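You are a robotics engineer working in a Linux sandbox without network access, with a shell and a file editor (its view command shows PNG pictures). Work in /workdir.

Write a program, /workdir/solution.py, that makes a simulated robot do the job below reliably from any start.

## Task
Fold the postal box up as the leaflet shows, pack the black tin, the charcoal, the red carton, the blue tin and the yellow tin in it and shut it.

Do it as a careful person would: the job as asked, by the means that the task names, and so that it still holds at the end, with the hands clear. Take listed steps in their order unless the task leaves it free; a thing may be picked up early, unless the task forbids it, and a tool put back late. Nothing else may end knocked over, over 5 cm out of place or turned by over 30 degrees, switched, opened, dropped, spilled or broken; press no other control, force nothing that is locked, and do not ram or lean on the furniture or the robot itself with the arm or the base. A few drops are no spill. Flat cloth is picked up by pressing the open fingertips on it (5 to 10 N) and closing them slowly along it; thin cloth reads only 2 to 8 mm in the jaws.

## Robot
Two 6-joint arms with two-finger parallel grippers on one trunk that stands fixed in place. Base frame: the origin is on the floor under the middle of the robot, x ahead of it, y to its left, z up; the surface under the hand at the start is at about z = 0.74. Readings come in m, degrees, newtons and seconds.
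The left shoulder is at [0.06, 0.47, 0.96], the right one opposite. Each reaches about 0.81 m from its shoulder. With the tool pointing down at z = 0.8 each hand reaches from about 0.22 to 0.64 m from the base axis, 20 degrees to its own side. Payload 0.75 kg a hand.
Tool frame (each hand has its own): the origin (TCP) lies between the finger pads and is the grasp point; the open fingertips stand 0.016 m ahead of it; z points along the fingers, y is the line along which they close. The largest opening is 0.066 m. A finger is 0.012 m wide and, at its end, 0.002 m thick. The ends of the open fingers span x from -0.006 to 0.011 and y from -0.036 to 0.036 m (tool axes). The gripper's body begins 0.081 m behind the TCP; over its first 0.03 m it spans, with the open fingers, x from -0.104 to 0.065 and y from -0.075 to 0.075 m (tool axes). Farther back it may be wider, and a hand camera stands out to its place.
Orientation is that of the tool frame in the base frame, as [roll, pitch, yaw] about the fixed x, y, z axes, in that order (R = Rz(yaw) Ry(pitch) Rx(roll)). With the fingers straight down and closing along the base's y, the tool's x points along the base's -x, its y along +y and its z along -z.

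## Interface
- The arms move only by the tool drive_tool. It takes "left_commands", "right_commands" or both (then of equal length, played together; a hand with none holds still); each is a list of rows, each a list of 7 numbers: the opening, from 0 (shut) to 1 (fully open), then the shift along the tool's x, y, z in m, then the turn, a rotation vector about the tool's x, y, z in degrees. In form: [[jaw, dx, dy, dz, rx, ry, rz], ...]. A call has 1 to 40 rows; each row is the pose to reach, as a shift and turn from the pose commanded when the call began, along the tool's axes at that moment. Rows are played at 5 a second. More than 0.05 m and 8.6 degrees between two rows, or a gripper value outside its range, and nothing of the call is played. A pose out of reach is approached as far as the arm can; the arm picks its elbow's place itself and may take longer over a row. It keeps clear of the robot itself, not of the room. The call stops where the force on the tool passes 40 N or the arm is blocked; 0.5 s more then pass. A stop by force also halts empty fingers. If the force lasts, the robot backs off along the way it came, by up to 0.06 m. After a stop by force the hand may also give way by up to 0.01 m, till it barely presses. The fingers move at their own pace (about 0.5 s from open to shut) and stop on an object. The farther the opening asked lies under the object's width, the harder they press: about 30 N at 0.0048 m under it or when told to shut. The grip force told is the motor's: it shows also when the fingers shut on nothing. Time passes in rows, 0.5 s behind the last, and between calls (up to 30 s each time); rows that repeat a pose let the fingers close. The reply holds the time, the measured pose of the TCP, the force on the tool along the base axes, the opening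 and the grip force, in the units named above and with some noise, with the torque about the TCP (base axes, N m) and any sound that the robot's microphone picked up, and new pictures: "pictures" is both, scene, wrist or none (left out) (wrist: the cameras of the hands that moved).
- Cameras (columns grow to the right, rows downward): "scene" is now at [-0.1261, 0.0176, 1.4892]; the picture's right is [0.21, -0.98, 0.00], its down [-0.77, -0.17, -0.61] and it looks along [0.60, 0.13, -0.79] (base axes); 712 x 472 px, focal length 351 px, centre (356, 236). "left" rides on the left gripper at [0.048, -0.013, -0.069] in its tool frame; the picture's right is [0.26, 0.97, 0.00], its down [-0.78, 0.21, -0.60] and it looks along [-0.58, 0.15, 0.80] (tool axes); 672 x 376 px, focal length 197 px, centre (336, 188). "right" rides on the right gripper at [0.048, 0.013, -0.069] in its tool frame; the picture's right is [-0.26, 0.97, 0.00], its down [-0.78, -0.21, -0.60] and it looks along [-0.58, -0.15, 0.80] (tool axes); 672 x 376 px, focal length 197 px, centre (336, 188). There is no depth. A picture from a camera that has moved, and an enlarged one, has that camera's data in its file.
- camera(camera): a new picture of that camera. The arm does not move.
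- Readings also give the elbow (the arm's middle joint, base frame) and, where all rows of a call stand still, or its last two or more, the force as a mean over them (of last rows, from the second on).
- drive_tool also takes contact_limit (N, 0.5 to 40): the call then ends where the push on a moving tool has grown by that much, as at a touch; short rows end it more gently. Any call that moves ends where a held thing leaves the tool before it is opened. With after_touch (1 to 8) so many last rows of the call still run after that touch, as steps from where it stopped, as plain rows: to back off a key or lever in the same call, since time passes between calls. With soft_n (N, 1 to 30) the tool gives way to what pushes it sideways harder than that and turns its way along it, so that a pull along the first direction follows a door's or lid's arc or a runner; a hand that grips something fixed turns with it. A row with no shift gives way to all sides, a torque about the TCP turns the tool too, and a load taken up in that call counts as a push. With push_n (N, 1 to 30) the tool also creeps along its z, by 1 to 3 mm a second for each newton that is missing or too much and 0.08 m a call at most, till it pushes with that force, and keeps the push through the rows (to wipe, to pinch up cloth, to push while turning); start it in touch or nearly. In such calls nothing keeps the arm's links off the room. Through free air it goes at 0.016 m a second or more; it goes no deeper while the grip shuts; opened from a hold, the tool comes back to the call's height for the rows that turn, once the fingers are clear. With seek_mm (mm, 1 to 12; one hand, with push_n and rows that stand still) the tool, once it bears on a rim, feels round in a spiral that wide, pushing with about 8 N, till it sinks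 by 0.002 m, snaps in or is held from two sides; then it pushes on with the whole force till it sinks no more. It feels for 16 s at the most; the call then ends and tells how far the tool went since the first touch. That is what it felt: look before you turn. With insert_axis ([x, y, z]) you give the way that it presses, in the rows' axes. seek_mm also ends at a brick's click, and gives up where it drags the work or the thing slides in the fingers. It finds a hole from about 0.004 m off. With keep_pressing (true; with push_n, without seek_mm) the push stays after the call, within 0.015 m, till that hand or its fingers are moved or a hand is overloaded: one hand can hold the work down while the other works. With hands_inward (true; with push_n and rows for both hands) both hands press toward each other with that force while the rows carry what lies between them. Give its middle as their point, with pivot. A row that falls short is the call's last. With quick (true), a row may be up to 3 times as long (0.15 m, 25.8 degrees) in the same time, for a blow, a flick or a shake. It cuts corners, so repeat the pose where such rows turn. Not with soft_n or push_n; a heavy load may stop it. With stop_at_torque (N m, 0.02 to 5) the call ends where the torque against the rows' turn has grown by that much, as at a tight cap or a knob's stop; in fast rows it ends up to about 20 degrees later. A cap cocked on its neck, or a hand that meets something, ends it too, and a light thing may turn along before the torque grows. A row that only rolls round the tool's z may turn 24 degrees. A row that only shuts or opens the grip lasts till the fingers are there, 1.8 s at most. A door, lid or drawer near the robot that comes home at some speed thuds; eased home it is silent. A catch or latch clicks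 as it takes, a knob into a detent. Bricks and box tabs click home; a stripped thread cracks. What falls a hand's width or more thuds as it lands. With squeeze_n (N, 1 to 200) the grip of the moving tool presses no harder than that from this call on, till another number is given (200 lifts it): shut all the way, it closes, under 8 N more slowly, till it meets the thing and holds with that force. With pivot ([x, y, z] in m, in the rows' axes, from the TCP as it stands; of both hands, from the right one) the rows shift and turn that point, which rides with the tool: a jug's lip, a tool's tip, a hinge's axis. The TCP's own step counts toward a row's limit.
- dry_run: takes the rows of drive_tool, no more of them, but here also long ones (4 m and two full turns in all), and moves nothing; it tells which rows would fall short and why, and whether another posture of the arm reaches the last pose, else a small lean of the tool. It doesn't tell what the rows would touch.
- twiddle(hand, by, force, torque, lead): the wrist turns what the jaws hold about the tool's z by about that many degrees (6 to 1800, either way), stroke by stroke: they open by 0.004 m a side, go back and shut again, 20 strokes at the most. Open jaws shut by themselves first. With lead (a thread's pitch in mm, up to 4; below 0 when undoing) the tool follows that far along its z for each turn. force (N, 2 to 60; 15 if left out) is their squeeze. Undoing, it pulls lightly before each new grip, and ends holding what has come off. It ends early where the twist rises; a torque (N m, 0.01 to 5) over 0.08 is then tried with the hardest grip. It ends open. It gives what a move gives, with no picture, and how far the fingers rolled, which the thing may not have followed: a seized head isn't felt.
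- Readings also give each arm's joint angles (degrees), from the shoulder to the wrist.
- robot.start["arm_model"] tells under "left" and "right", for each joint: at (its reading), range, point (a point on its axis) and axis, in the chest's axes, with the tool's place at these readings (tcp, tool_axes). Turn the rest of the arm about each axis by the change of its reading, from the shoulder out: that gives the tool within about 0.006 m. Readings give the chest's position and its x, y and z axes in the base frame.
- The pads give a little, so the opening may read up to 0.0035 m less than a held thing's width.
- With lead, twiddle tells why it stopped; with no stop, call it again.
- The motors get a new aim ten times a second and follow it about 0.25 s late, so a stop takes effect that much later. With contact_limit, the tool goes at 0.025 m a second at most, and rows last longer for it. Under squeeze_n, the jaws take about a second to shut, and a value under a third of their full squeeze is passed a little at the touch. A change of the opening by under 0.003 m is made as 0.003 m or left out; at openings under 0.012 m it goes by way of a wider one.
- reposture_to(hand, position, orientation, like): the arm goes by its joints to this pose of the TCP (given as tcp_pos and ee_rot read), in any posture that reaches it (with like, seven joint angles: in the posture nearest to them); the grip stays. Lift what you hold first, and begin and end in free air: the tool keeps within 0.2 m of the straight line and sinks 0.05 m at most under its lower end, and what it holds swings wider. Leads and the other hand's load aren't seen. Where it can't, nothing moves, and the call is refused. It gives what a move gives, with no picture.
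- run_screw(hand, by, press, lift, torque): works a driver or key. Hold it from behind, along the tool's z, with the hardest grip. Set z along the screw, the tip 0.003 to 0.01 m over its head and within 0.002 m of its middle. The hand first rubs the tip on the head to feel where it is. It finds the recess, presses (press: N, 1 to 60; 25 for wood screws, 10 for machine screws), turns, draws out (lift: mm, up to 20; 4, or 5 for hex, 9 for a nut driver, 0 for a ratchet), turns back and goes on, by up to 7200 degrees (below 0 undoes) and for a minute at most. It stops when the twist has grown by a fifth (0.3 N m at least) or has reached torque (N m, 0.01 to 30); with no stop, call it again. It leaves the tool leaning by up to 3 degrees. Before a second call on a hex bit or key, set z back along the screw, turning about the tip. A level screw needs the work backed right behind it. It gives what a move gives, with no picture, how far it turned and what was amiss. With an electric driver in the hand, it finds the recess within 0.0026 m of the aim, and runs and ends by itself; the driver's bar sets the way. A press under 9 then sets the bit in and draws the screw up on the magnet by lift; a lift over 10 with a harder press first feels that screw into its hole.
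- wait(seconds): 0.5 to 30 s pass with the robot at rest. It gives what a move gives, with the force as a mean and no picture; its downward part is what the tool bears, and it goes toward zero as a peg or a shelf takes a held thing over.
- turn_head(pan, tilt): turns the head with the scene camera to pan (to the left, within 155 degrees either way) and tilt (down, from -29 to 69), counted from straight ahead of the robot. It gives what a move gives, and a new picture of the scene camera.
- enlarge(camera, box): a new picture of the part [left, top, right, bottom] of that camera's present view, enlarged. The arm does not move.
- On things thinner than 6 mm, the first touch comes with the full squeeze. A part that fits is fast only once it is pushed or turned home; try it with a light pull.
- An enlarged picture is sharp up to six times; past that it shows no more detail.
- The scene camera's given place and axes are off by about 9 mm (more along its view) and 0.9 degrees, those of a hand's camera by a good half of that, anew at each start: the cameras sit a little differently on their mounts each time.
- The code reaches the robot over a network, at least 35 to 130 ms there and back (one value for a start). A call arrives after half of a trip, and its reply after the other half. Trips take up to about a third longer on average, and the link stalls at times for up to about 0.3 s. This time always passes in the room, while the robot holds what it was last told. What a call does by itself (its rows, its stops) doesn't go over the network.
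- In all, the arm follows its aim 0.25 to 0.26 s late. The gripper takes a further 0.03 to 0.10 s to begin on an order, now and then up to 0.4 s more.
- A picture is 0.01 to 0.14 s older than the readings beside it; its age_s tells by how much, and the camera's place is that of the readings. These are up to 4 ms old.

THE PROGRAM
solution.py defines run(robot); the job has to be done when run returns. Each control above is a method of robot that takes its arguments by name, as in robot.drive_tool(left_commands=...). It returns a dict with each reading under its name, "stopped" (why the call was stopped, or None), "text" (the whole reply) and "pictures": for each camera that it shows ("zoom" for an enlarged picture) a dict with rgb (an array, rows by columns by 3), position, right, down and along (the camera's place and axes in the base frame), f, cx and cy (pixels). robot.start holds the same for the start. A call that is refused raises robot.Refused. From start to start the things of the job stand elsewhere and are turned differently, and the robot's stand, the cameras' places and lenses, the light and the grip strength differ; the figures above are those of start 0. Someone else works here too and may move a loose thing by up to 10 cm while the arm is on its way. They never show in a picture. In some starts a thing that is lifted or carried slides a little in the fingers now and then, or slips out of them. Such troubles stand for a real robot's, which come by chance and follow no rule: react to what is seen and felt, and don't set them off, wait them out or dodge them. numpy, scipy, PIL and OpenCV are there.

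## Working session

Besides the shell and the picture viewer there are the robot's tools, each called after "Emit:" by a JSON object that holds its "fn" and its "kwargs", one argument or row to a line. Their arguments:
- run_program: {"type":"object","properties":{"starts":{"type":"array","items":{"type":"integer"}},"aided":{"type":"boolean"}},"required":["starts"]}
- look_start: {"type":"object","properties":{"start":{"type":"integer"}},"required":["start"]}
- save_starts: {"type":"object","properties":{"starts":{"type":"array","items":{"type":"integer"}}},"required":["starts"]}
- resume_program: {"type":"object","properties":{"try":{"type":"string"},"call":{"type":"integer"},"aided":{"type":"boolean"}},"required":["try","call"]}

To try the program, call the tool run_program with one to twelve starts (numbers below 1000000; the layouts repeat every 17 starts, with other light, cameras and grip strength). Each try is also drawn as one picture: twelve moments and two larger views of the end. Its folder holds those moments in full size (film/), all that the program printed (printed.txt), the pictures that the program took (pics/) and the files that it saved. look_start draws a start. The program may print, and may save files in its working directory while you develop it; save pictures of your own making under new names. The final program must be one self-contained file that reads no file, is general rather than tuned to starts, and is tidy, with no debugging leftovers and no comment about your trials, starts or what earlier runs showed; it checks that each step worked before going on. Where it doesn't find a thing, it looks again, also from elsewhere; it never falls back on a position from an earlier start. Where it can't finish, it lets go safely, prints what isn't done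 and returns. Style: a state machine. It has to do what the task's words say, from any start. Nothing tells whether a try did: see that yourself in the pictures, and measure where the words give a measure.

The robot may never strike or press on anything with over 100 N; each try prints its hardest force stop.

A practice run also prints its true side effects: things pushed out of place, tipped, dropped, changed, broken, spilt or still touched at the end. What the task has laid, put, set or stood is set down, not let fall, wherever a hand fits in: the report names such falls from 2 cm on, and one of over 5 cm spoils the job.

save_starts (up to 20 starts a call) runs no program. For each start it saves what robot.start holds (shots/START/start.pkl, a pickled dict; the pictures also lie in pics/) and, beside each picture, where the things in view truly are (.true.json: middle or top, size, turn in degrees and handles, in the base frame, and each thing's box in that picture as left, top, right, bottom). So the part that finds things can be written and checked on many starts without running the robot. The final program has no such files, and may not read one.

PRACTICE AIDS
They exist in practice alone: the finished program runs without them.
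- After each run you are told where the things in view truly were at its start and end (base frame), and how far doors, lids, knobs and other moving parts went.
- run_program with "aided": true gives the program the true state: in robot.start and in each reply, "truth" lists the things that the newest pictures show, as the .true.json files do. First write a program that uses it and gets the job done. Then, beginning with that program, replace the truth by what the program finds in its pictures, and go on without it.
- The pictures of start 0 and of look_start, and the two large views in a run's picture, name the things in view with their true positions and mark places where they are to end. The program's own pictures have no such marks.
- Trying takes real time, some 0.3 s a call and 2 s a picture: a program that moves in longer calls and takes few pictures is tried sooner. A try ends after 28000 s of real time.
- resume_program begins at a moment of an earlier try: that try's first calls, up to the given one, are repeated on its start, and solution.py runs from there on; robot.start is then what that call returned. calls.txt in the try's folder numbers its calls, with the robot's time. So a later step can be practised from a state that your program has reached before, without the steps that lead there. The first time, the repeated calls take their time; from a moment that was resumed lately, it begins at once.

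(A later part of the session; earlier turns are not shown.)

Emit:
{"fn": "run_program", "kwargs": {
  "starts": [2,8,9,11,0,13],
  "aided": true
}}

```text
start 2: the program ran to its end; ended at 96 s after 106 calls; force stops 0; side effects: none; picture: runs/067_start2/film.png
truly, at the start (base frame, m): postal box middle [0.443, -0.089, 0.741], turned -180.0 degrees; black tin middle [0.576, 0.196, 0.758], turned -84.0 degrees; postal box inside top [0.443, -0.091, 0.743], turned -180.0 degrees; charcoal middle [0.501, 0.197, 0.758], turned -91.0 degrees; red carton middle [0.436, 0.198, 0.757], turned -98.0 degrees; blue tin middle [0.371, 0.235, 0.758], turned -91.0 degrees; yellow tin middle [0.34, 0.165, 0.758], turned -91.0 degrees; picture ledge middle [0.505, 0.322, 0.748], turned 0.0 degrees; order board middle [0.456, 0.198, 0.744], turned -91.0 degrees; top rail middle [0.35, 0.4, 0.746], turned -90.0 degrees; easel upright middle [0.506, 0.413, 0.749], turned -90.0 degrees; easel foot middle [0.5, 0.47, 0.766], turned -90.0 degrees; postal box right side middle [0.323, -0.09, 0.741], turned to 0.0 degrees (shut 90.0, open 0.0); postal box right front ear middle [0.322, 0.017, 0.741], turned to -0.0 degrees (shut 90.0, open 0.0); postal box inner wall middle [0.442, 0.071, 0.741], turned to 0.0 degrees (shut 90.0, open 0.0); postal box right back ear middle [0.324, -0.195, 0.741], turned to 0.0 degrees (shut 90.0, open 0.0)
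truly, at the end (base frame, m): postal box middle [0.443, -0.089, 0.741], turned -180.0 degrees; black tin middle [0.576, 0.196, 0.758], turned -84.0 degrees; postal box inside top [0.443, -0.091, 0.743], turned -180.0 degrees; charcoal middle [0.501, 0.197, 0.758], turned -91.0 degrees; red carton middle [0.436, 0.198, 0.757], turned -98.0 degrees; blue tin middle [0.371, 0.235, 0.758], turned -91.0 degrees; yellow tin middle [0.34, 0.165, 0.758], turned -91.0 degrees; ledge peg middle [0.334, 0.54, 0.747], turned -90.0 degrees; top rail middle [0.35, 0.4, 0.746], turned -90.0 degrees; wing nut middle [0.335, 0.592, 0.749], turned -90.0 degrees; folded yellow painting shirt middle [0.46, -0.575, 0.771], turned -89.0 degrees; folded yellow painting shirt middle [0.47, -0.571, 0.75], turned -91.0 degrees; wing nut middle [0.335, 0.658, 0.749], turned -90.0 degrees; easel foot middle [0.5, 0.47, 0.766], turned -90.0 degrees; easel upright middle [0.506, 0.413, 0.749], turned -90.0 degrees; postal box lid flap middle [0.446, -0.391, 0.741], turned to 0.0 degrees (shut 90.0, open 0.0)
truly, parts that move: postal box right side turns from 90 (shut) to 0 (open) degrees: 0 at the start, 0 to 0 on the way, 0 at the end; postal box right front ear turns from 90 (shut) to 0 (open) degrees: -0 at the start, -0 to -0 on the way, -0 at the end; postal box inner wall turns from 90 (shut) to 0 (open) degrees: 0 at the start, 0 to 0 on the way, 0 at the end; postal box right back ear turns from 90 (shut) to 0 (open) degrees: 0 at the start, 0 to 0 on the way, 0 at the end; postal box lid flap turns from 90 (shut) to 0 (open) degrees: 0 at the start, 0 to 0 on the way, 0 at the end; postal box lid turns from 90 (shut) to 0 (open) degrees: 0 at the start, 0 to 0 on the way, 0 at the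 end; postal box back wall turns from 90 (shut) to 0 (open) degrees: -0 at the start, -0 to -0 on the way, -0 at the end; postal box left lid wing turns from 90 (shut) to 0 (open) degrees: 0 at the start, 0 to 0 on the way, 0 at the end
[5] survey t=5.5 true [0.443, -0.089] -180, est [ 0.463 -0.097] -180.0
[51] survey t=46.0 true [0.443, -0.089] -180, est [ 0.44  -0.098] 180.0
[91] survey t=83.2 true [0.443, -0.089] -180, est [ 0.44  -0.098] 180.0

start 8: the program ran to its end; ended at 105 s after 107 calls; force stops 0; side effects: none; picture: runs/067_start8/film.png
truly, at the start (base frame, m): postal box middle [0.499, -0.282, 0.741], turned -158.0 degrees; black tin middle [0.599, 0.057, 0.758], turned -83.0 degrees; postal box inside top [0.499, -0.284, 0.743], turned -158.0 degrees; charcoal middle [0.524, 0.057, 0.758], turned -91.0 degrees; red carton middle [0.459, 0.058, 0.757], turned -97.0 degrees; blue tin middle [0.394, 0.094, 0.758], turned -90.0 degrees; yellow tin middle [0.364, 0.024, 0.758], turned -90.0 degrees; postal box right front ear middle [0.347, -0.228, 0.741], turned to -0.0 degrees (shut 90.0, open 0.0); postal box wall top middle [0.449, -0.159, 0.741], turned to -0.0 degrees (shut 90.0, open 0.0); postal box front wall middle [0.459, -0.184, 0.741], turned to -0.0 degrees (shut 90.0, open 0.0); postal box inner wall middle [0.439, -0.134, 0.741], turned to 0.0 degrees (shut 90.0, open 0.0); postal box right side middle [0.387, -0.327, 0.741], turned to 0.0 degrees (shut 90.0, open 0.0); mast knob middle [0.357, 0.715, 0.748], turned -90.0 degrees; picture clamp middle [0.388, 0.633, 0.749], turned -90.0 degrees; ledge peg middle [0.384, 0.56, 0.747], turned -90.0 degrees; postal box left front ear middle [0.57, -0.137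, 0.741], turned to -0.0 degrees (shut 90.0, open 0.0)
truly, at the end (base frame, m): postal box middle [0.499, -0.282, 0.741], turned -158.0 degrees; black tin middle [0.599, 0.057, 0.758], turned -83.0 degrees; postal box inside top [0.499, -0.284, 0.743], turned -158.0 degrees; charcoal middle [0.524, 0.057, 0.758], turned -91.0 degrees; red carton middle [0.459, 0.058, 0.757], turned -97.0 degrees; blue tin middle [0.394, 0.094, 0.758], turned -90.0 degrees; yellow tin middle [0.364, 0.024, 0.758], turned -90.0 degrees; wing nut middle [0.385, 0.442, 0.749], turned -90.0 degrees; wing nut middle [0.385, 0.508, 0.749], turned -90.0 degrees; ledge peg middle [0.384, 0.39, 0.747], turned -90.0 degrees; ledge peg middle [0.384, 0.56, 0.747], turned -90.0 degrees; picture clamp middle [0.388, 0.633, 0.749], turned -90.0 degrees; postal box right lid wing middle [0.475, -0.518, 0.741], turned to 0.0 degrees (shut 90.0, open 0.0); postal box right back ear middle [0.426, -0.425, 0.741], turned to 0.0 degrees (shut 90.0, open 0.0); top rail middle [0.4, 0.25, 0.746], turned -90.0 degrees; weighted easel sole middle [0.535, 0.475, 0.754], turned -90.0 degrees
truly, parts that move: postal box right front ear turns from 90 (shut) to 0 (open) degrees: -0 at the start, -0 to -0 on the way, -0 at the end; postal box wall top turns from 90 (shut) to 0 (open) degrees: -0 at the start, -0 to -0 on the way, -0 at the end; postal box front wall turns from 90 (shut) to 0 (open) degrees: -0 at the start, -0 to -0 on the way, -0 at the end; postal box inner wall turns from 90 (shut) to 0 (open) degrees: 0 at the start, 0 to 0 on the way, 0 at the end; postal box right side turns from 90 (shut) to 0 (open) degrees: 0 at the start, 0 to 0 on the way, 0 at the end; postal box left front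 ear turns from 90 (shut) to 0 (open) degrees: -0 at the start, -0 to -0 on the way, -0 at the end; postal box right lid wing turns from 90 (shut) to 0 (open) degrees: 0 at the start, 0 to 0 on the way, 0 at the end; postal box right back ear turns from 90 (shut) to 0 (open) degrees: 0 at the start, 0 to 0 on the way, 0 at the end
[5] survey t=5.1 true [0.499, -0.282] -158, est [ 0.487 -0.291] -158.4
[51] survey t=48.8 true [0.499, -0.282] -158, est [ 0.494 -0.286] -158.2
[92] survey t=88.8 true [0.499, -0.282] -158, est [ 0.494 -0.286] -158.2

start 9: the program crashed; ended at 27 s after 30 calls; force stops 0; side effects: none; picture: runs/067_start9/film.png
truly, at the start (base frame, m): postal box middle [0.359, -0.235, 0.741], turned 161.0 degrees; black tin middle [0.529, 0.053, 0.758], turned -78.0 degrees; postal box inside top [0.358, -0.236, 0.743], turned 161.0 degrees; charcoal middle [0.454, 0.047, 0.758], turned -86.0 degrees; red carton middle [0.389, 0.041, 0.757], turned -92.0 degrees; blue tin middle [0.322, 0.072, 0.758], turned -85.0 degrees; yellow tin middle [0.298, -0.001, 0.758], turned -85.0 degrees; postal box back wall middle [0.324, -0.335, 0.741], turned to -0.0 degrees (shut 90.0, open 0.0); postal box left side middle [0.473, -0.274, 0.741], turned to 0.0 degrees (shut 90.0, open 0.0); postal box left back ear middle [0.438, -0.373, 0.741], turned to 0.0 degrees (shut 90.0, open 0.0); postal box right side middle [0.244, -0.195, 0.741], turned to 0.0 degrees (shut 90.0, open 0.0); postal box right back ear middle [0.21, -0.295, 0.741], turned to 0.0 degrees (shut 90.0, open 0.0); postal box front wall middle [0.393, -0.135, 0.741], turned to -0.0 degrees (shut 90.0, open 0.0); postal box lid middle [0.291, -0.429, 0.741], turned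 to -0.0 degrees (shut 90.0, open 0.0); postal box wall top middle [0.402, -0.109, 0.741], turned to -0.0 degrees (shut 90.0, open 0.0); postal box left front ear middle [0.508, -0.173, 0.741], turned to -0.0 degrees (shut 90.0, open 0.0)
truly, at the end (base frame, m): postal box middle [0.359, -0.235, 0.741], turned 161.0 degrees; black tin middle [0.529, 0.053, 0.758], turned -78.0 degrees; postal box inside top [0.358, -0.236, 0.743], turned 161.0 degrees; charcoal middle [0.454, 0.047, 0.758], turned -86.0 degrees; red carton middle [0.389, 0.041, 0.757], turned -92.0 degrees; blue tin middle [0.322, 0.072, 0.758], turned -85.0 degrees; yellow tin middle [0.298, -0.001, 0.758], turned -85.0 degrees; postal box right back ear middle [0.21, -0.295, 0.741], turned to 0.0 degrees (shut 90.0, open 0.0); postal box right side middle [0.244, -0.195, 0.741], turned to 0.0 degrees (shut 90.0, open 0.0); postal box right lid wing middle [0.186, -0.396, 0.741], turned to 0.0 degrees (shut 90.0, open 0.0); postal box back wall middle [0.324, -0.335, 0.741], turned to -0.0 degrees (shut 90.0, open 0.0); wing nut middle [0.285, 0.442, 0.749], turned -90.0 degrees; postal box lid middle [0.291, -0.429, 0.741], turned to -0.0 degrees (shut 90.0, open 0.0); postal box right front ear middle [0.28, -0.094, 0.741], turned to -0.0 degrees (shut 90.0, open 0.0); wing nut middle [0.285, 0.508, 0.749], turned -90.0 degrees; ledge peg middle [0.284, 0.39, 0.747], turned -90.0 degrees
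truly, parts that move: postal box back wall turns from 90 (shut) to 0 (open) degrees: -0 at the start, -0 to -0 on the way, -0 at the end; postal box left side turns from 90 (shut) to 0 (open) degrees: 0 at the start, 0 to 0 on the way, 0 at the end; postal box left back ear turns from 90 (shut) to 0 (open) degrees: 0 at the start, 0 to 0 on the way, 0 at the end; postal box right side turns from 90 (shut) to 0 (open) degrees: 0 at the start, 0 to 0 on the way, 0 at the end; postal box right back ear turns from 90 (shut) to 0 (open) degrees: 0 at the start, 0 to 0 on the way, 0 at the end; postal box front wall turns from 90 (shut) to 0 (open) degrees: -0 at the start, -0 to -0 on the way, -0 at the end; postal box lid turns from 90 (shut) to 0 (open) degrees: -0 at the start, -0 to -0 on the way, -0 at the end; postal box wall top turns from 90 (shut) to 0 (open) degrees: -0 at the start, -0 to -0 on the way, -0 at the end
^^^^^^^^^^^^^^^^^^^^^^^^^^^^^^^^^^^^^^^^^^
                  orientation=Rotation.from_matrix(R).as_euler('xyz', degrees=True).tolist())
                  ^^^^^^^^^^^^^^^^^^^^^^^^^^^^^^^^^^^^^^^^^^^^^^^^^^^^^^^^^^^^^^^^^^^^^^^^^^^
  File "solution.py", line 403, in call
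    raise Setback(f'{name} was refused: {refusal}')
<run_path>.Setback: reposture_to was refused: it found no way there; nothing moved

During handling of the above exception, another exception occurred:

Traceback (most recent call last):
  File "solution.py", line 401, in call
    reply = getattr(self.robot, name)(**arguments)
Refused: it found no way there; nothing moved

During handling of the above exception, another exception occurred:

Traceback (most recent call last):
  File "solution.py", line 1680, in run
    sight.calibrate(rig.right,14); sight.survey(rig.box)
    ~~~~~~~~~~~~~~~^^^^^^^^^^^^^^
  File "solution.py", line 933, in calibrate
    arm.jump(way, flip=np.eye(3))
    ~~~~~~~~^^^^^^^^^^^^^^^^^^^^^
  File "solution.py", line 326, in jump
    self.reposture(q)
    ~~~~~~~~~~~~~~^^^
  File "solution.py", line 318, in reposture
    self.reposture(q, halvings - 1)
    ~~~~~~~~~~~~~~^^^^^^^^^^^^^^^^^
  File "solution.py", line 318, in reposture
    self.reposture(q, halvings - 1)
    ~~~~~~~~~~~~~~^^^^^^^^^^^^^^^^^
  File "solution.py", line 317, in reposture
    self.reposture((self.joints + q) / 2, halvings - 1)
    ~~~~~~~~~~~~~~^^^^^^^^^^^^^^^^^^^^^^^^^^^^^^^^^^^^^
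  File "solution.py", line 311, in reposture
    self.rig.call('reposture_to', hand=self.hand, position=p.tolist(), like=np.insert(q, 2, 0).tolist(),
    ~~~~~~~~~~~~~^^^^^^^^^^^^^^^^^^^^^^^^^^^^^^^^^^^^^^^^^^^^^^^^^^^^^^^^^^^^^^^^^^^^^^^^^^^^^^^^^^^^^^^
  File "solution.py", line 403, in call
    raise Setback(f'{name} was refused: {refusal}')
<run_path>.Setback: reposture_to was refused: it found no way there; nothing moved

start 11: the program crashed; ended at 25 s after 30 calls; force stops 0; side effects: none; picture: runs/067_start11/film.png
truly, at the start (base frame, m): postal box middle [0.351, -0.198, 0.741], turned 154.0 degrees; black tin middle [0.517, 0.104, 0.758], turned -81.0 degrees; postal box inside top [0.351, -0.2, 0.743], turned 154.0 degrees; charcoal middle [0.442, 0.102, 0.758], turned -88.0 degrees; red carton middle [0.377, 0.099, 0.757], turned -95.0 degrees; blue tin middle [0.311, 0.133, 0.758], turned -88.0 degrees; yellow tin middle [0.283, 0.062, 0.758], turned -88.0 degrees; order board middle [0.397, 0.1, 0.744], turned -88.0 degrees; postal box right front ear middle [0.291, -0.049, 0.741], turned to -0.0 degrees (shut 90.0, open 0.0); postal box right side middle [0.243, -0.145, 0.741], turned to 0.0 degrees (shut 90.0, open 0.0); picture ledge middle [0.455, 0.222, 0.748], turned 0.0 degrees; postal box inner wall middle [0.422, -0.055, 0.741], turned to -0.0 degrees (shut 90.0, open 0.0); postal box front wall middle [0.398, -0.103, 0.741], turned to -0.0 degrees (shut 90.0, open 0.0); postal box wall top middle [0.41, -0.079, 0.741], turned to -0.0 degrees (shut 90.0, open 0.0); top rail middle [0.3, 0.3, 0.746], turned -90.0 degrees; postal box right back ear middle [0.197, -0.239, 0.741], turned to 0.0 degrees (shut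 90.0, open 0.0)
truly, at the end (base frame, m): postal box middle [0.351, -0.198, 0.741], turned 154.0 degrees; black tin middle [0.517, 0.104, 0.758], turned -81.0 degrees; postal box inside top [0.351, -0.2, 0.743], turned 154.0 degrees; charcoal middle [0.442, 0.102, 0.758], turned -88.0 degrees; red carton middle [0.377, 0.099, 0.757], turned -95.0 degrees; blue tin middle [0.311, 0.133, 0.758], turned -88.0 degrees; yellow tin middle [0.283, 0.062, 0.758], turned -88.0 degrees; postal box right side middle [0.243, -0.145, 0.741], turned to 0.0 degrees (shut 90.0, open 0.0); postal box right back ear middle [0.197, -0.239, 0.741], turned to 0.0 degrees (shut 90.0, open 0.0); postal box back wall middle [0.305, -0.293, 0.741], turned to -0.0 degrees (shut 90.0, open 0.0); postal box right front ear middle [0.291, -0.049, 0.741], turned to -0.0 degrees (shut 90.0, open 0.0); postal box front wall middle [0.398, -0.103, 0.741], turned to -0.0 degrees (shut 90.0, open 0.0); ledge peg middle [0.284, 0.44, 0.747], turned -90.0 degrees; wing nut middle [0.285, 0.492, 0.749], turned -90.0 degrees; postal box lid middle [0.26, -0.383, 0.741], turned to -0.0 degrees (shut 90.0, open 0.0); postal box wall top middle [0.41, -0.079, 0.741], turned to -0.0 degrees (shut 90.0, open 0.0)
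truly, parts that move: postal box right front ear turns from 90 (shut) to 0 (open) degrees: -0 at the start, -0 to -0 on the way, -0 at the end; postal box right side turns from 90 (shut) to 0 (open) degrees: 0 at the start, 0 to 0 on the way, 0 at the end; postal box inner wall turns from 90 (shut) to 0 (open) degrees: -0 at the start, -0 to -0 on the way, -0 at the end; postal box front wall turns from 90 (shut) to 0 (open) degrees: -0 at the start, -0 to -0 on the way, -0 at the end; postal box wall top turns from 90 (shut) to 0 (open) degrees: -0 at the start, -0 to -0 on the way, -0 at the end; postal box right back ear turns from 90 (shut) to 0 (open) degrees: 0 at the start, 0 to 0 on the way, 0 at the end; postal box lid flap turns from 90 (shut) to 0 (open) degrees: 0 at the start, 0 to 0 on the way, 0 at the end; postal box left front ear turns from 90 (shut) to 0 (open) degrees: -0 at the start, -0 to -0 on the way, -0 at the end
^^^^^^^^^^^^^^^^^^^^^^^^^^^^^^^^^^^^^^^^^^
                  orientation=Rotation.from_matrix(R).as_euler('xyz', degrees=True).tolist())
                  ^^^^^^^^^^^^^^^^^^^^^^^^^^^^^^^^^^^^^^^^^^^^^^^^^^^^^^^^^^^^^^^^^^^^^^^^^^^
  File "solution.py", line 403, in call
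    raise Setback(f'{name} was refused: {refusal}')
<run_path>.Setback: reposture_to was refused: it found no way there; nothing moved

During handling of the above exception, another exception occurred:

Traceback (most recent call last):
  File "solution.py", line 401, in call
    reply = getattr(self.robot, name)(**arguments)
Refused: it found no way there; nothing moved

During handling of the above exception, another exception occurred:

Traceback (most recent call last):
  File "solution.py", line 1680, in run
    sight.calibrate(rig.right,14); sight.survey(rig.box)
    ~~~~~~~~~~~~~~~^^^^^^^^^^^^^^
  File "solution.py", line 933, in calibrate
    arm.jump(way, flip=np.eye(3))
    ~~~~~~~~^^^^^^^^^^^^^^^^^^^^^
  File "solution.py", line 326, in jump
    self.reposture(q)
    ~~~~~~~~~~~~~~^^^
  File "solution.py", line 318, in reposture
    self.reposture(q, halvings - 1)
    ~~~~~~~~~~~~~~^^^^^^^^^^^^^^^^^
  File "solution.py", line 317, in reposture
    self.reposture((self.joints + q) / 2, halvings - 1)
    ~~~~~~~~~~~~~~^^^^^^^^^^^^^^^^^^^^^^^^^^^^^^^^^^^^^
  File "solution.py", line 318, in reposture
    self.reposture(q, halvings - 1)
    ~~~~~~~~~~~~~~^^^^^^^^^^^^^^^^^
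  File "solution.py", line 311, in reposture
    self.rig.call('reposture_to', hand=self.hand, position=p.tolist(), like=np.insert(q, 2, 0).tolist(),
    ~~~~~~~~~~~~~^^^^^^^^^^^^^^^^^^^^^^^^^^^^^^^^^^^^^^^^^^^^^^^^^^^^^^^^^^^^^^^^^^^^^^^^^^^^^^^^^^^^^^^
  File "solution.py", line 403, in call
    raise Setback(f'{name} was refused: {refusal}')
<run_path>.Setback: reposture_to was refused: it found no way there; nothing moved

start 0: the program crashed; ended at 28 s after 35 calls; force stops 0; side effects: none; picture: runs/067_start0/film.png
truly, at the start (base frame, m): postal box middle [0.397, -0.122, 0.741], turned 153.0 degrees; black tin middle [0.518, 0.158, 0.758], turned -79.0 degrees; postal box inside top [0.397, -0.123, 0.743], turned 153.0 degrees; charcoal middle [0.443, 0.153, 0.758], turned -87.0 degrees; red carton middle [0.378, 0.149, 0.757], turned -93.0 degrees; blue tin middle [0.311, 0.18, 0.758], turned -86.0 degrees; yellow tin middle [0.286, 0.108, 0.758], turned -86.0 degrees; picture ledge middle [0.455, 0.272, 0.748], turned 0.0 degrees; easel upright middle [0.456, 0.363, 0.749], turned -90.0 degrees; postal box right side middle [0.289, -0.068, 0.741], turned to 0.0 degrees (shut 90.0, open 0.0); easel foot middle [0.45, 0.42, 0.766], turned -90.0 degrees; order board middle [0.398, 0.15, 0.744], turned -86.0 degrees; top rail middle [0.3, 0.35, 0.746], turned -90.0 degrees; postal box back wall middle [0.35, -0.216, 0.741], turned to -0.0 degrees (shut 90.0, open 0.0); postal box right back ear middle [0.243, -0.162, 0.741], turned to 0.0 degrees (shut 90.0, open 0.0); postal box front wall middle [0.445, -0.027, 0.741], turned to -0.0 degrees (shut 90.0, open 0.0)
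truly, at the end (base frame, m): postal box middle [0.397, -0.122, 0.741], turned 153.0 degrees; black tin middle [0.518, 0.158, 0.758], turned -79.0 degrees; postal box inside top [0.397, -0.123, 0.743], turned 153.0 degrees; charcoal middle [0.443, 0.153, 0.758], turned -87.0 degrees; red carton middle [0.378, 0.149, 0.757], turned -93.0 degrees; blue tin middle [0.311, 0.18, 0.758], turned -86.0 degrees; yellow tin middle [0.286, 0.108, 0.758], turned -86.0 degrees; postal box right back ear middle [0.243, -0.162, 0.741], turned to 0.0 degrees (shut 90.0, open 0.0); postal box right lid wing middle [0.205, -0.26, 0.741], turned to 0.0 degrees (shut 90.0, open 0.0); postal box back wall middle [0.35, -0.216, 0.741], turned to -0.0 degrees (shut 90.0, open 0.0); postal box lid middle [0.305, -0.306, 0.741], turned to -0.0 degrees (shut 90.0, open 0.0); postal box right side middle [0.289, -0.068, 0.741], turned to 0.0 degrees (shut 90.0, open 0.0); postal box lid flap middle [0.262, -0.392, 0.741], turned to 0.0 degrees (shut 90.0, open 0.0); ledge peg middle [0.284, 0.49, 0.747], turned -90.0 degrees; wing nut middle [0.285, 0.542, 0.749], turned -90.0 degrees; top rail middle [0.3, 0.35, 0.746], turned -90.0 degrees
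truly, parts that move: postal box right side turns from 90 (shut) to 0 (open) degrees: 0 at the start, 0 to 0 on the way, 0 at the end; postal box back wall turns from 90 (shut) to 0 (open) degrees: -0 at the start, -0 to -0 on the way, -0 at the end; postal box right back ear turns from 90 (shut) to 0 (open) degrees: 0 at the start, 0 to 0 on the way, 0 at the end; postal box front wall turns from 90 (shut) to 0 (open) degrees: -0 at the start, -0 to -0 on the way, -0 at the end; postal box lid flap turns from 90 (shut) to 0 (open) degrees: 0 at the start, 0 to 0 on the way, 0 at the end; postal box wall top turns from 90 (shut) to 0 (open) degrees: -0 at the start, -0 to -0 on the way, -0 at the end; postal box left front ear turns from 90 (shut) to 0 (open) degrees: -0 at the start, -0 to -0 on the way, -0 at the end; postal box left side turns from 90 (shut) to 0 (open) degrees: 0 at the start, 0 to 0 on the way, 0 at the end
^^^^^^^^^^^^^^^^^^^^^^^^^^^^^^^^^^^^^^^^^^^^^^^^^^^^^^^^^^^^^^^^^^^^^^^^^^^^^^^^^^
                  orientation=Rotation.from_matrix(R).as_euler('xyz', degrees=True).tolist())
                  ^^^^^^^^^^^^^^^^^^^^^^^^^^^^^^^^^^^^^^^^^^^^^^^^^^^^^^^^^^^^^^^^^^^^^^^^^^^
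  File "solution.py", line 403, in call
    raise Setback(f'{name} was refused: {refusal}')
<run_path>.Setback: reposture_to was refused: it found no way there; nothing moved

During handling of the above exception, another exception occurred:

Traceback (most recent call last):
  File "solution.py", line 401, in call
    reply = getattr(self.robot, name)(**arguments)
Refused: it found no way there; nothing moved

During handling of the above exception, another exception occurred:

Traceback (most recent call last):
  File "solution.py", line 1680, in run
    sight.calibrate(rig.right,14); sight.survey(rig.box)
    ~~~~~~~~~~~~~~~^^^^^^^^^^^^^^
  File "solution.py", line 933, in calibrate
    arm.jump(way, flip=np.eye(3))
    ~~~~~~~~^^^^^^^^^^^^^^^^^^^^^
  File "solution.py", line 326, in jump
    self.reposture(q)
    ~~~~~~~~~~~~~~^^^
  File "solution.py", line 318, in reposture
    self.reposture(q, halvings - 1)
    ~~~~~~~~~~~~~~^^^^^^^^^^^^^^^^^
  File "solution.py", line 318, in reposture
    self.reposture(q, halvings - 1)
    ~~~~~~~~~~~~~~^^^^^^^^^^^^^^^^^
  File "solution.py", line 318, in reposture
    self.reposture(q, halvings - 1)
    ~~~~~~~~~~~~~~^^^^^^^^^^^^^^^^^
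  File "solution.py", line 311, in reposture
    self.rig.call('reposture_to', hand=self.hand, position=p.tolist(), like=np.insert(q, 2, 0).tolist(),
    ~~~~~~~~~~~~~^^^^^^^^^^^^^^^^^^^^^^^^^^^^^^^^^^^^^^^^^^^^^^^^^^^^^^^^^^^^^^^^^^^^^^^^^^^^^^^^^^^^^^^
  File "solution.py", line 403, in call
    raise Setback(f'{name} was refused: {refusal}')
<run_path>.Setback: reposture_to was refused: it found no way there; nothing moved

start 13: the program ran to its end; ended at 101 s after 109 calls; force stops 0; side effects: none; picture: runs/067_start13/film.png
truly, at the start (base frame, m): postal box middle [0.405, -0.183, 0.741], turned -156.0 degrees; black tin middle [0.552, 0.141, 0.758], turned -82.0 degrees; postal box inside top [0.405, -0.184, 0.743], turned -156.0 degrees; charcoal middle [0.477, 0.14, 0.758], turned -90.0 degrees; red carton middle [0.412, 0.139, 0.757], turned -96.0 degrees; blue tin middle [0.346, 0.173, 0.758], turned -89.0 degrees; yellow tin middle [0.318, 0.103, 0.758], turned -89.0 degrees; postal box front wall middle [0.362, -0.086, 0.741], turned to -0.0 degrees (shut 90.0, open 0.0); postal box wall top middle [0.351, -0.061, 0.741], turned to -0.0 degrees (shut 90.0, open 0.0); postal box right front ear middle [0.251, -0.133, 0.741], turned to -0.0 degrees (shut 90.0, open 0.0); postal box inner wall middle [0.34, -0.036, 0.741], turned to 0.0 degrees (shut 90.0, open 0.0); postal box right side middle [0.294, -0.231, 0.741], turned to 0.0 degrees (shut 90.0, open 0.0); postal box left front ear middle [0.472, -0.036, 0.741], turned to -0.0 degrees (shut 90.0, open 0.0); postal box left side middle [0.515, -0.134, 0.741], turned to 0.0 degrees (shut 90.0, open 0.0); postal box back wall middle [0.447, -0.279, 0.741], turned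 to -0.0 degrees (shut 90.0, open 0.0); postal box right back ear middle [0.337, -0.327, 0.741], turned to 0.0 degrees (shut 90.0, open 0.0)
truly, at the end (base frame, m): postal box middle [0.405, -0.183, 0.741], turned -156.0 degrees; black tin middle [0.552, 0.141, 0.758], turned -82.0 degrees; postal box inside top [0.405, -0.184, 0.743], turned -156.0 degrees; charcoal middle [0.477, 0.14, 0.758], turned -90.0 degrees; red carton middle [0.412, 0.139, 0.757], turned -96.0 degrees; blue tin middle [0.346, 0.173, 0.758], turned -89.0 degrees; yellow tin middle [0.318, 0.103, 0.758], turned -89.0 degrees; ledge peg middle [0.334, 0.49, 0.747], turned -90.0 degrees; wing nut middle [0.335, 0.542, 0.749], turned -90.0 degrees; top rail middle [0.35, 0.35, 0.746], turned -90.0 degrees; folded yellow painting shirt middle [0.46, -0.625, 0.771], turned -89.0 degrees; wing nut middle [0.335, 0.608, 0.749], turned -90.0 degrees; folded yellow painting shirt middle [0.47, -0.621, 0.75], turned -91.0 degrees; postal box right lid wing middle [0.388, -0.419, 0.741], turned to 0.0 degrees (shut 90.0, open 0.0); ledge peg middle [0.334, 0.66, 0.747], turned -90.0 degrees; easel foot middle [0.5, 0.42, 0.766], turned -90.0 degrees
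truly, parts that move: postal box front wall turns from 90 (shut) to 0 (open) degrees: -0 at the start, -0 to -0 on the way, -0 at the end; postal box wall top turns from 90 (shut) to 0 (open) degrees: -0 at the start, -0 to -0 on the way, -0 at the end; postal box right front ear turns from 90 (shut) to 0 (open) degrees: -0 at the start, -0 to -0 on the way, -0 at the end; postal box inner wall turns from 90 (shut) to 0 (open) degrees: 0 at the start, 0 to 0 on the way, 0 at the end; postal box right side turns from 90 (shut) to 0 (open) degrees: 0 at the start, 0 to 0 on the way, 0 at the end; postal box left front ear turns from 90 (shut) to 0 (open) degrees: -0 at the start, -0 to -0 on the way, -0 at the end; postal box left side turns from 90 (shut) to 0 (open) degrees: 0 at the start, 0 to 0 on the way, 0 at the end; postal box back wall turns from 90 (shut) to 0 (open) degrees: -0 at the start, -0 to -0 on the way, -0 at the end
[5] survey t=5.3 true [0.405, -0.183] -156, est [ 0.396 -0.182] -156.2
[51] survey t=47.3 true [0.405, -0.183] -156, est [ 0.401 -0.188] -156.6
[91] survey t=84.5 true [0.405, -0.183] -156, est [ 0.401 -0.188] -156.6
```

```bash
cd /workdir && ls && wc -l src/*.py
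```

```text
__pycache__
dev
pics
runs
shots
solution.py
src
start0
  122 src/a_geom.py
  332 src/b_arm.py
  157 src/c_model.py
  231 src/d_see.py
  104 src/e_sight.py
  196 src/f_sides.py
   80 src/g_ears.py
  148 src/h_front.py
  149 src/i_lid.py
   92 src/k_shut.py
 1611 total
```

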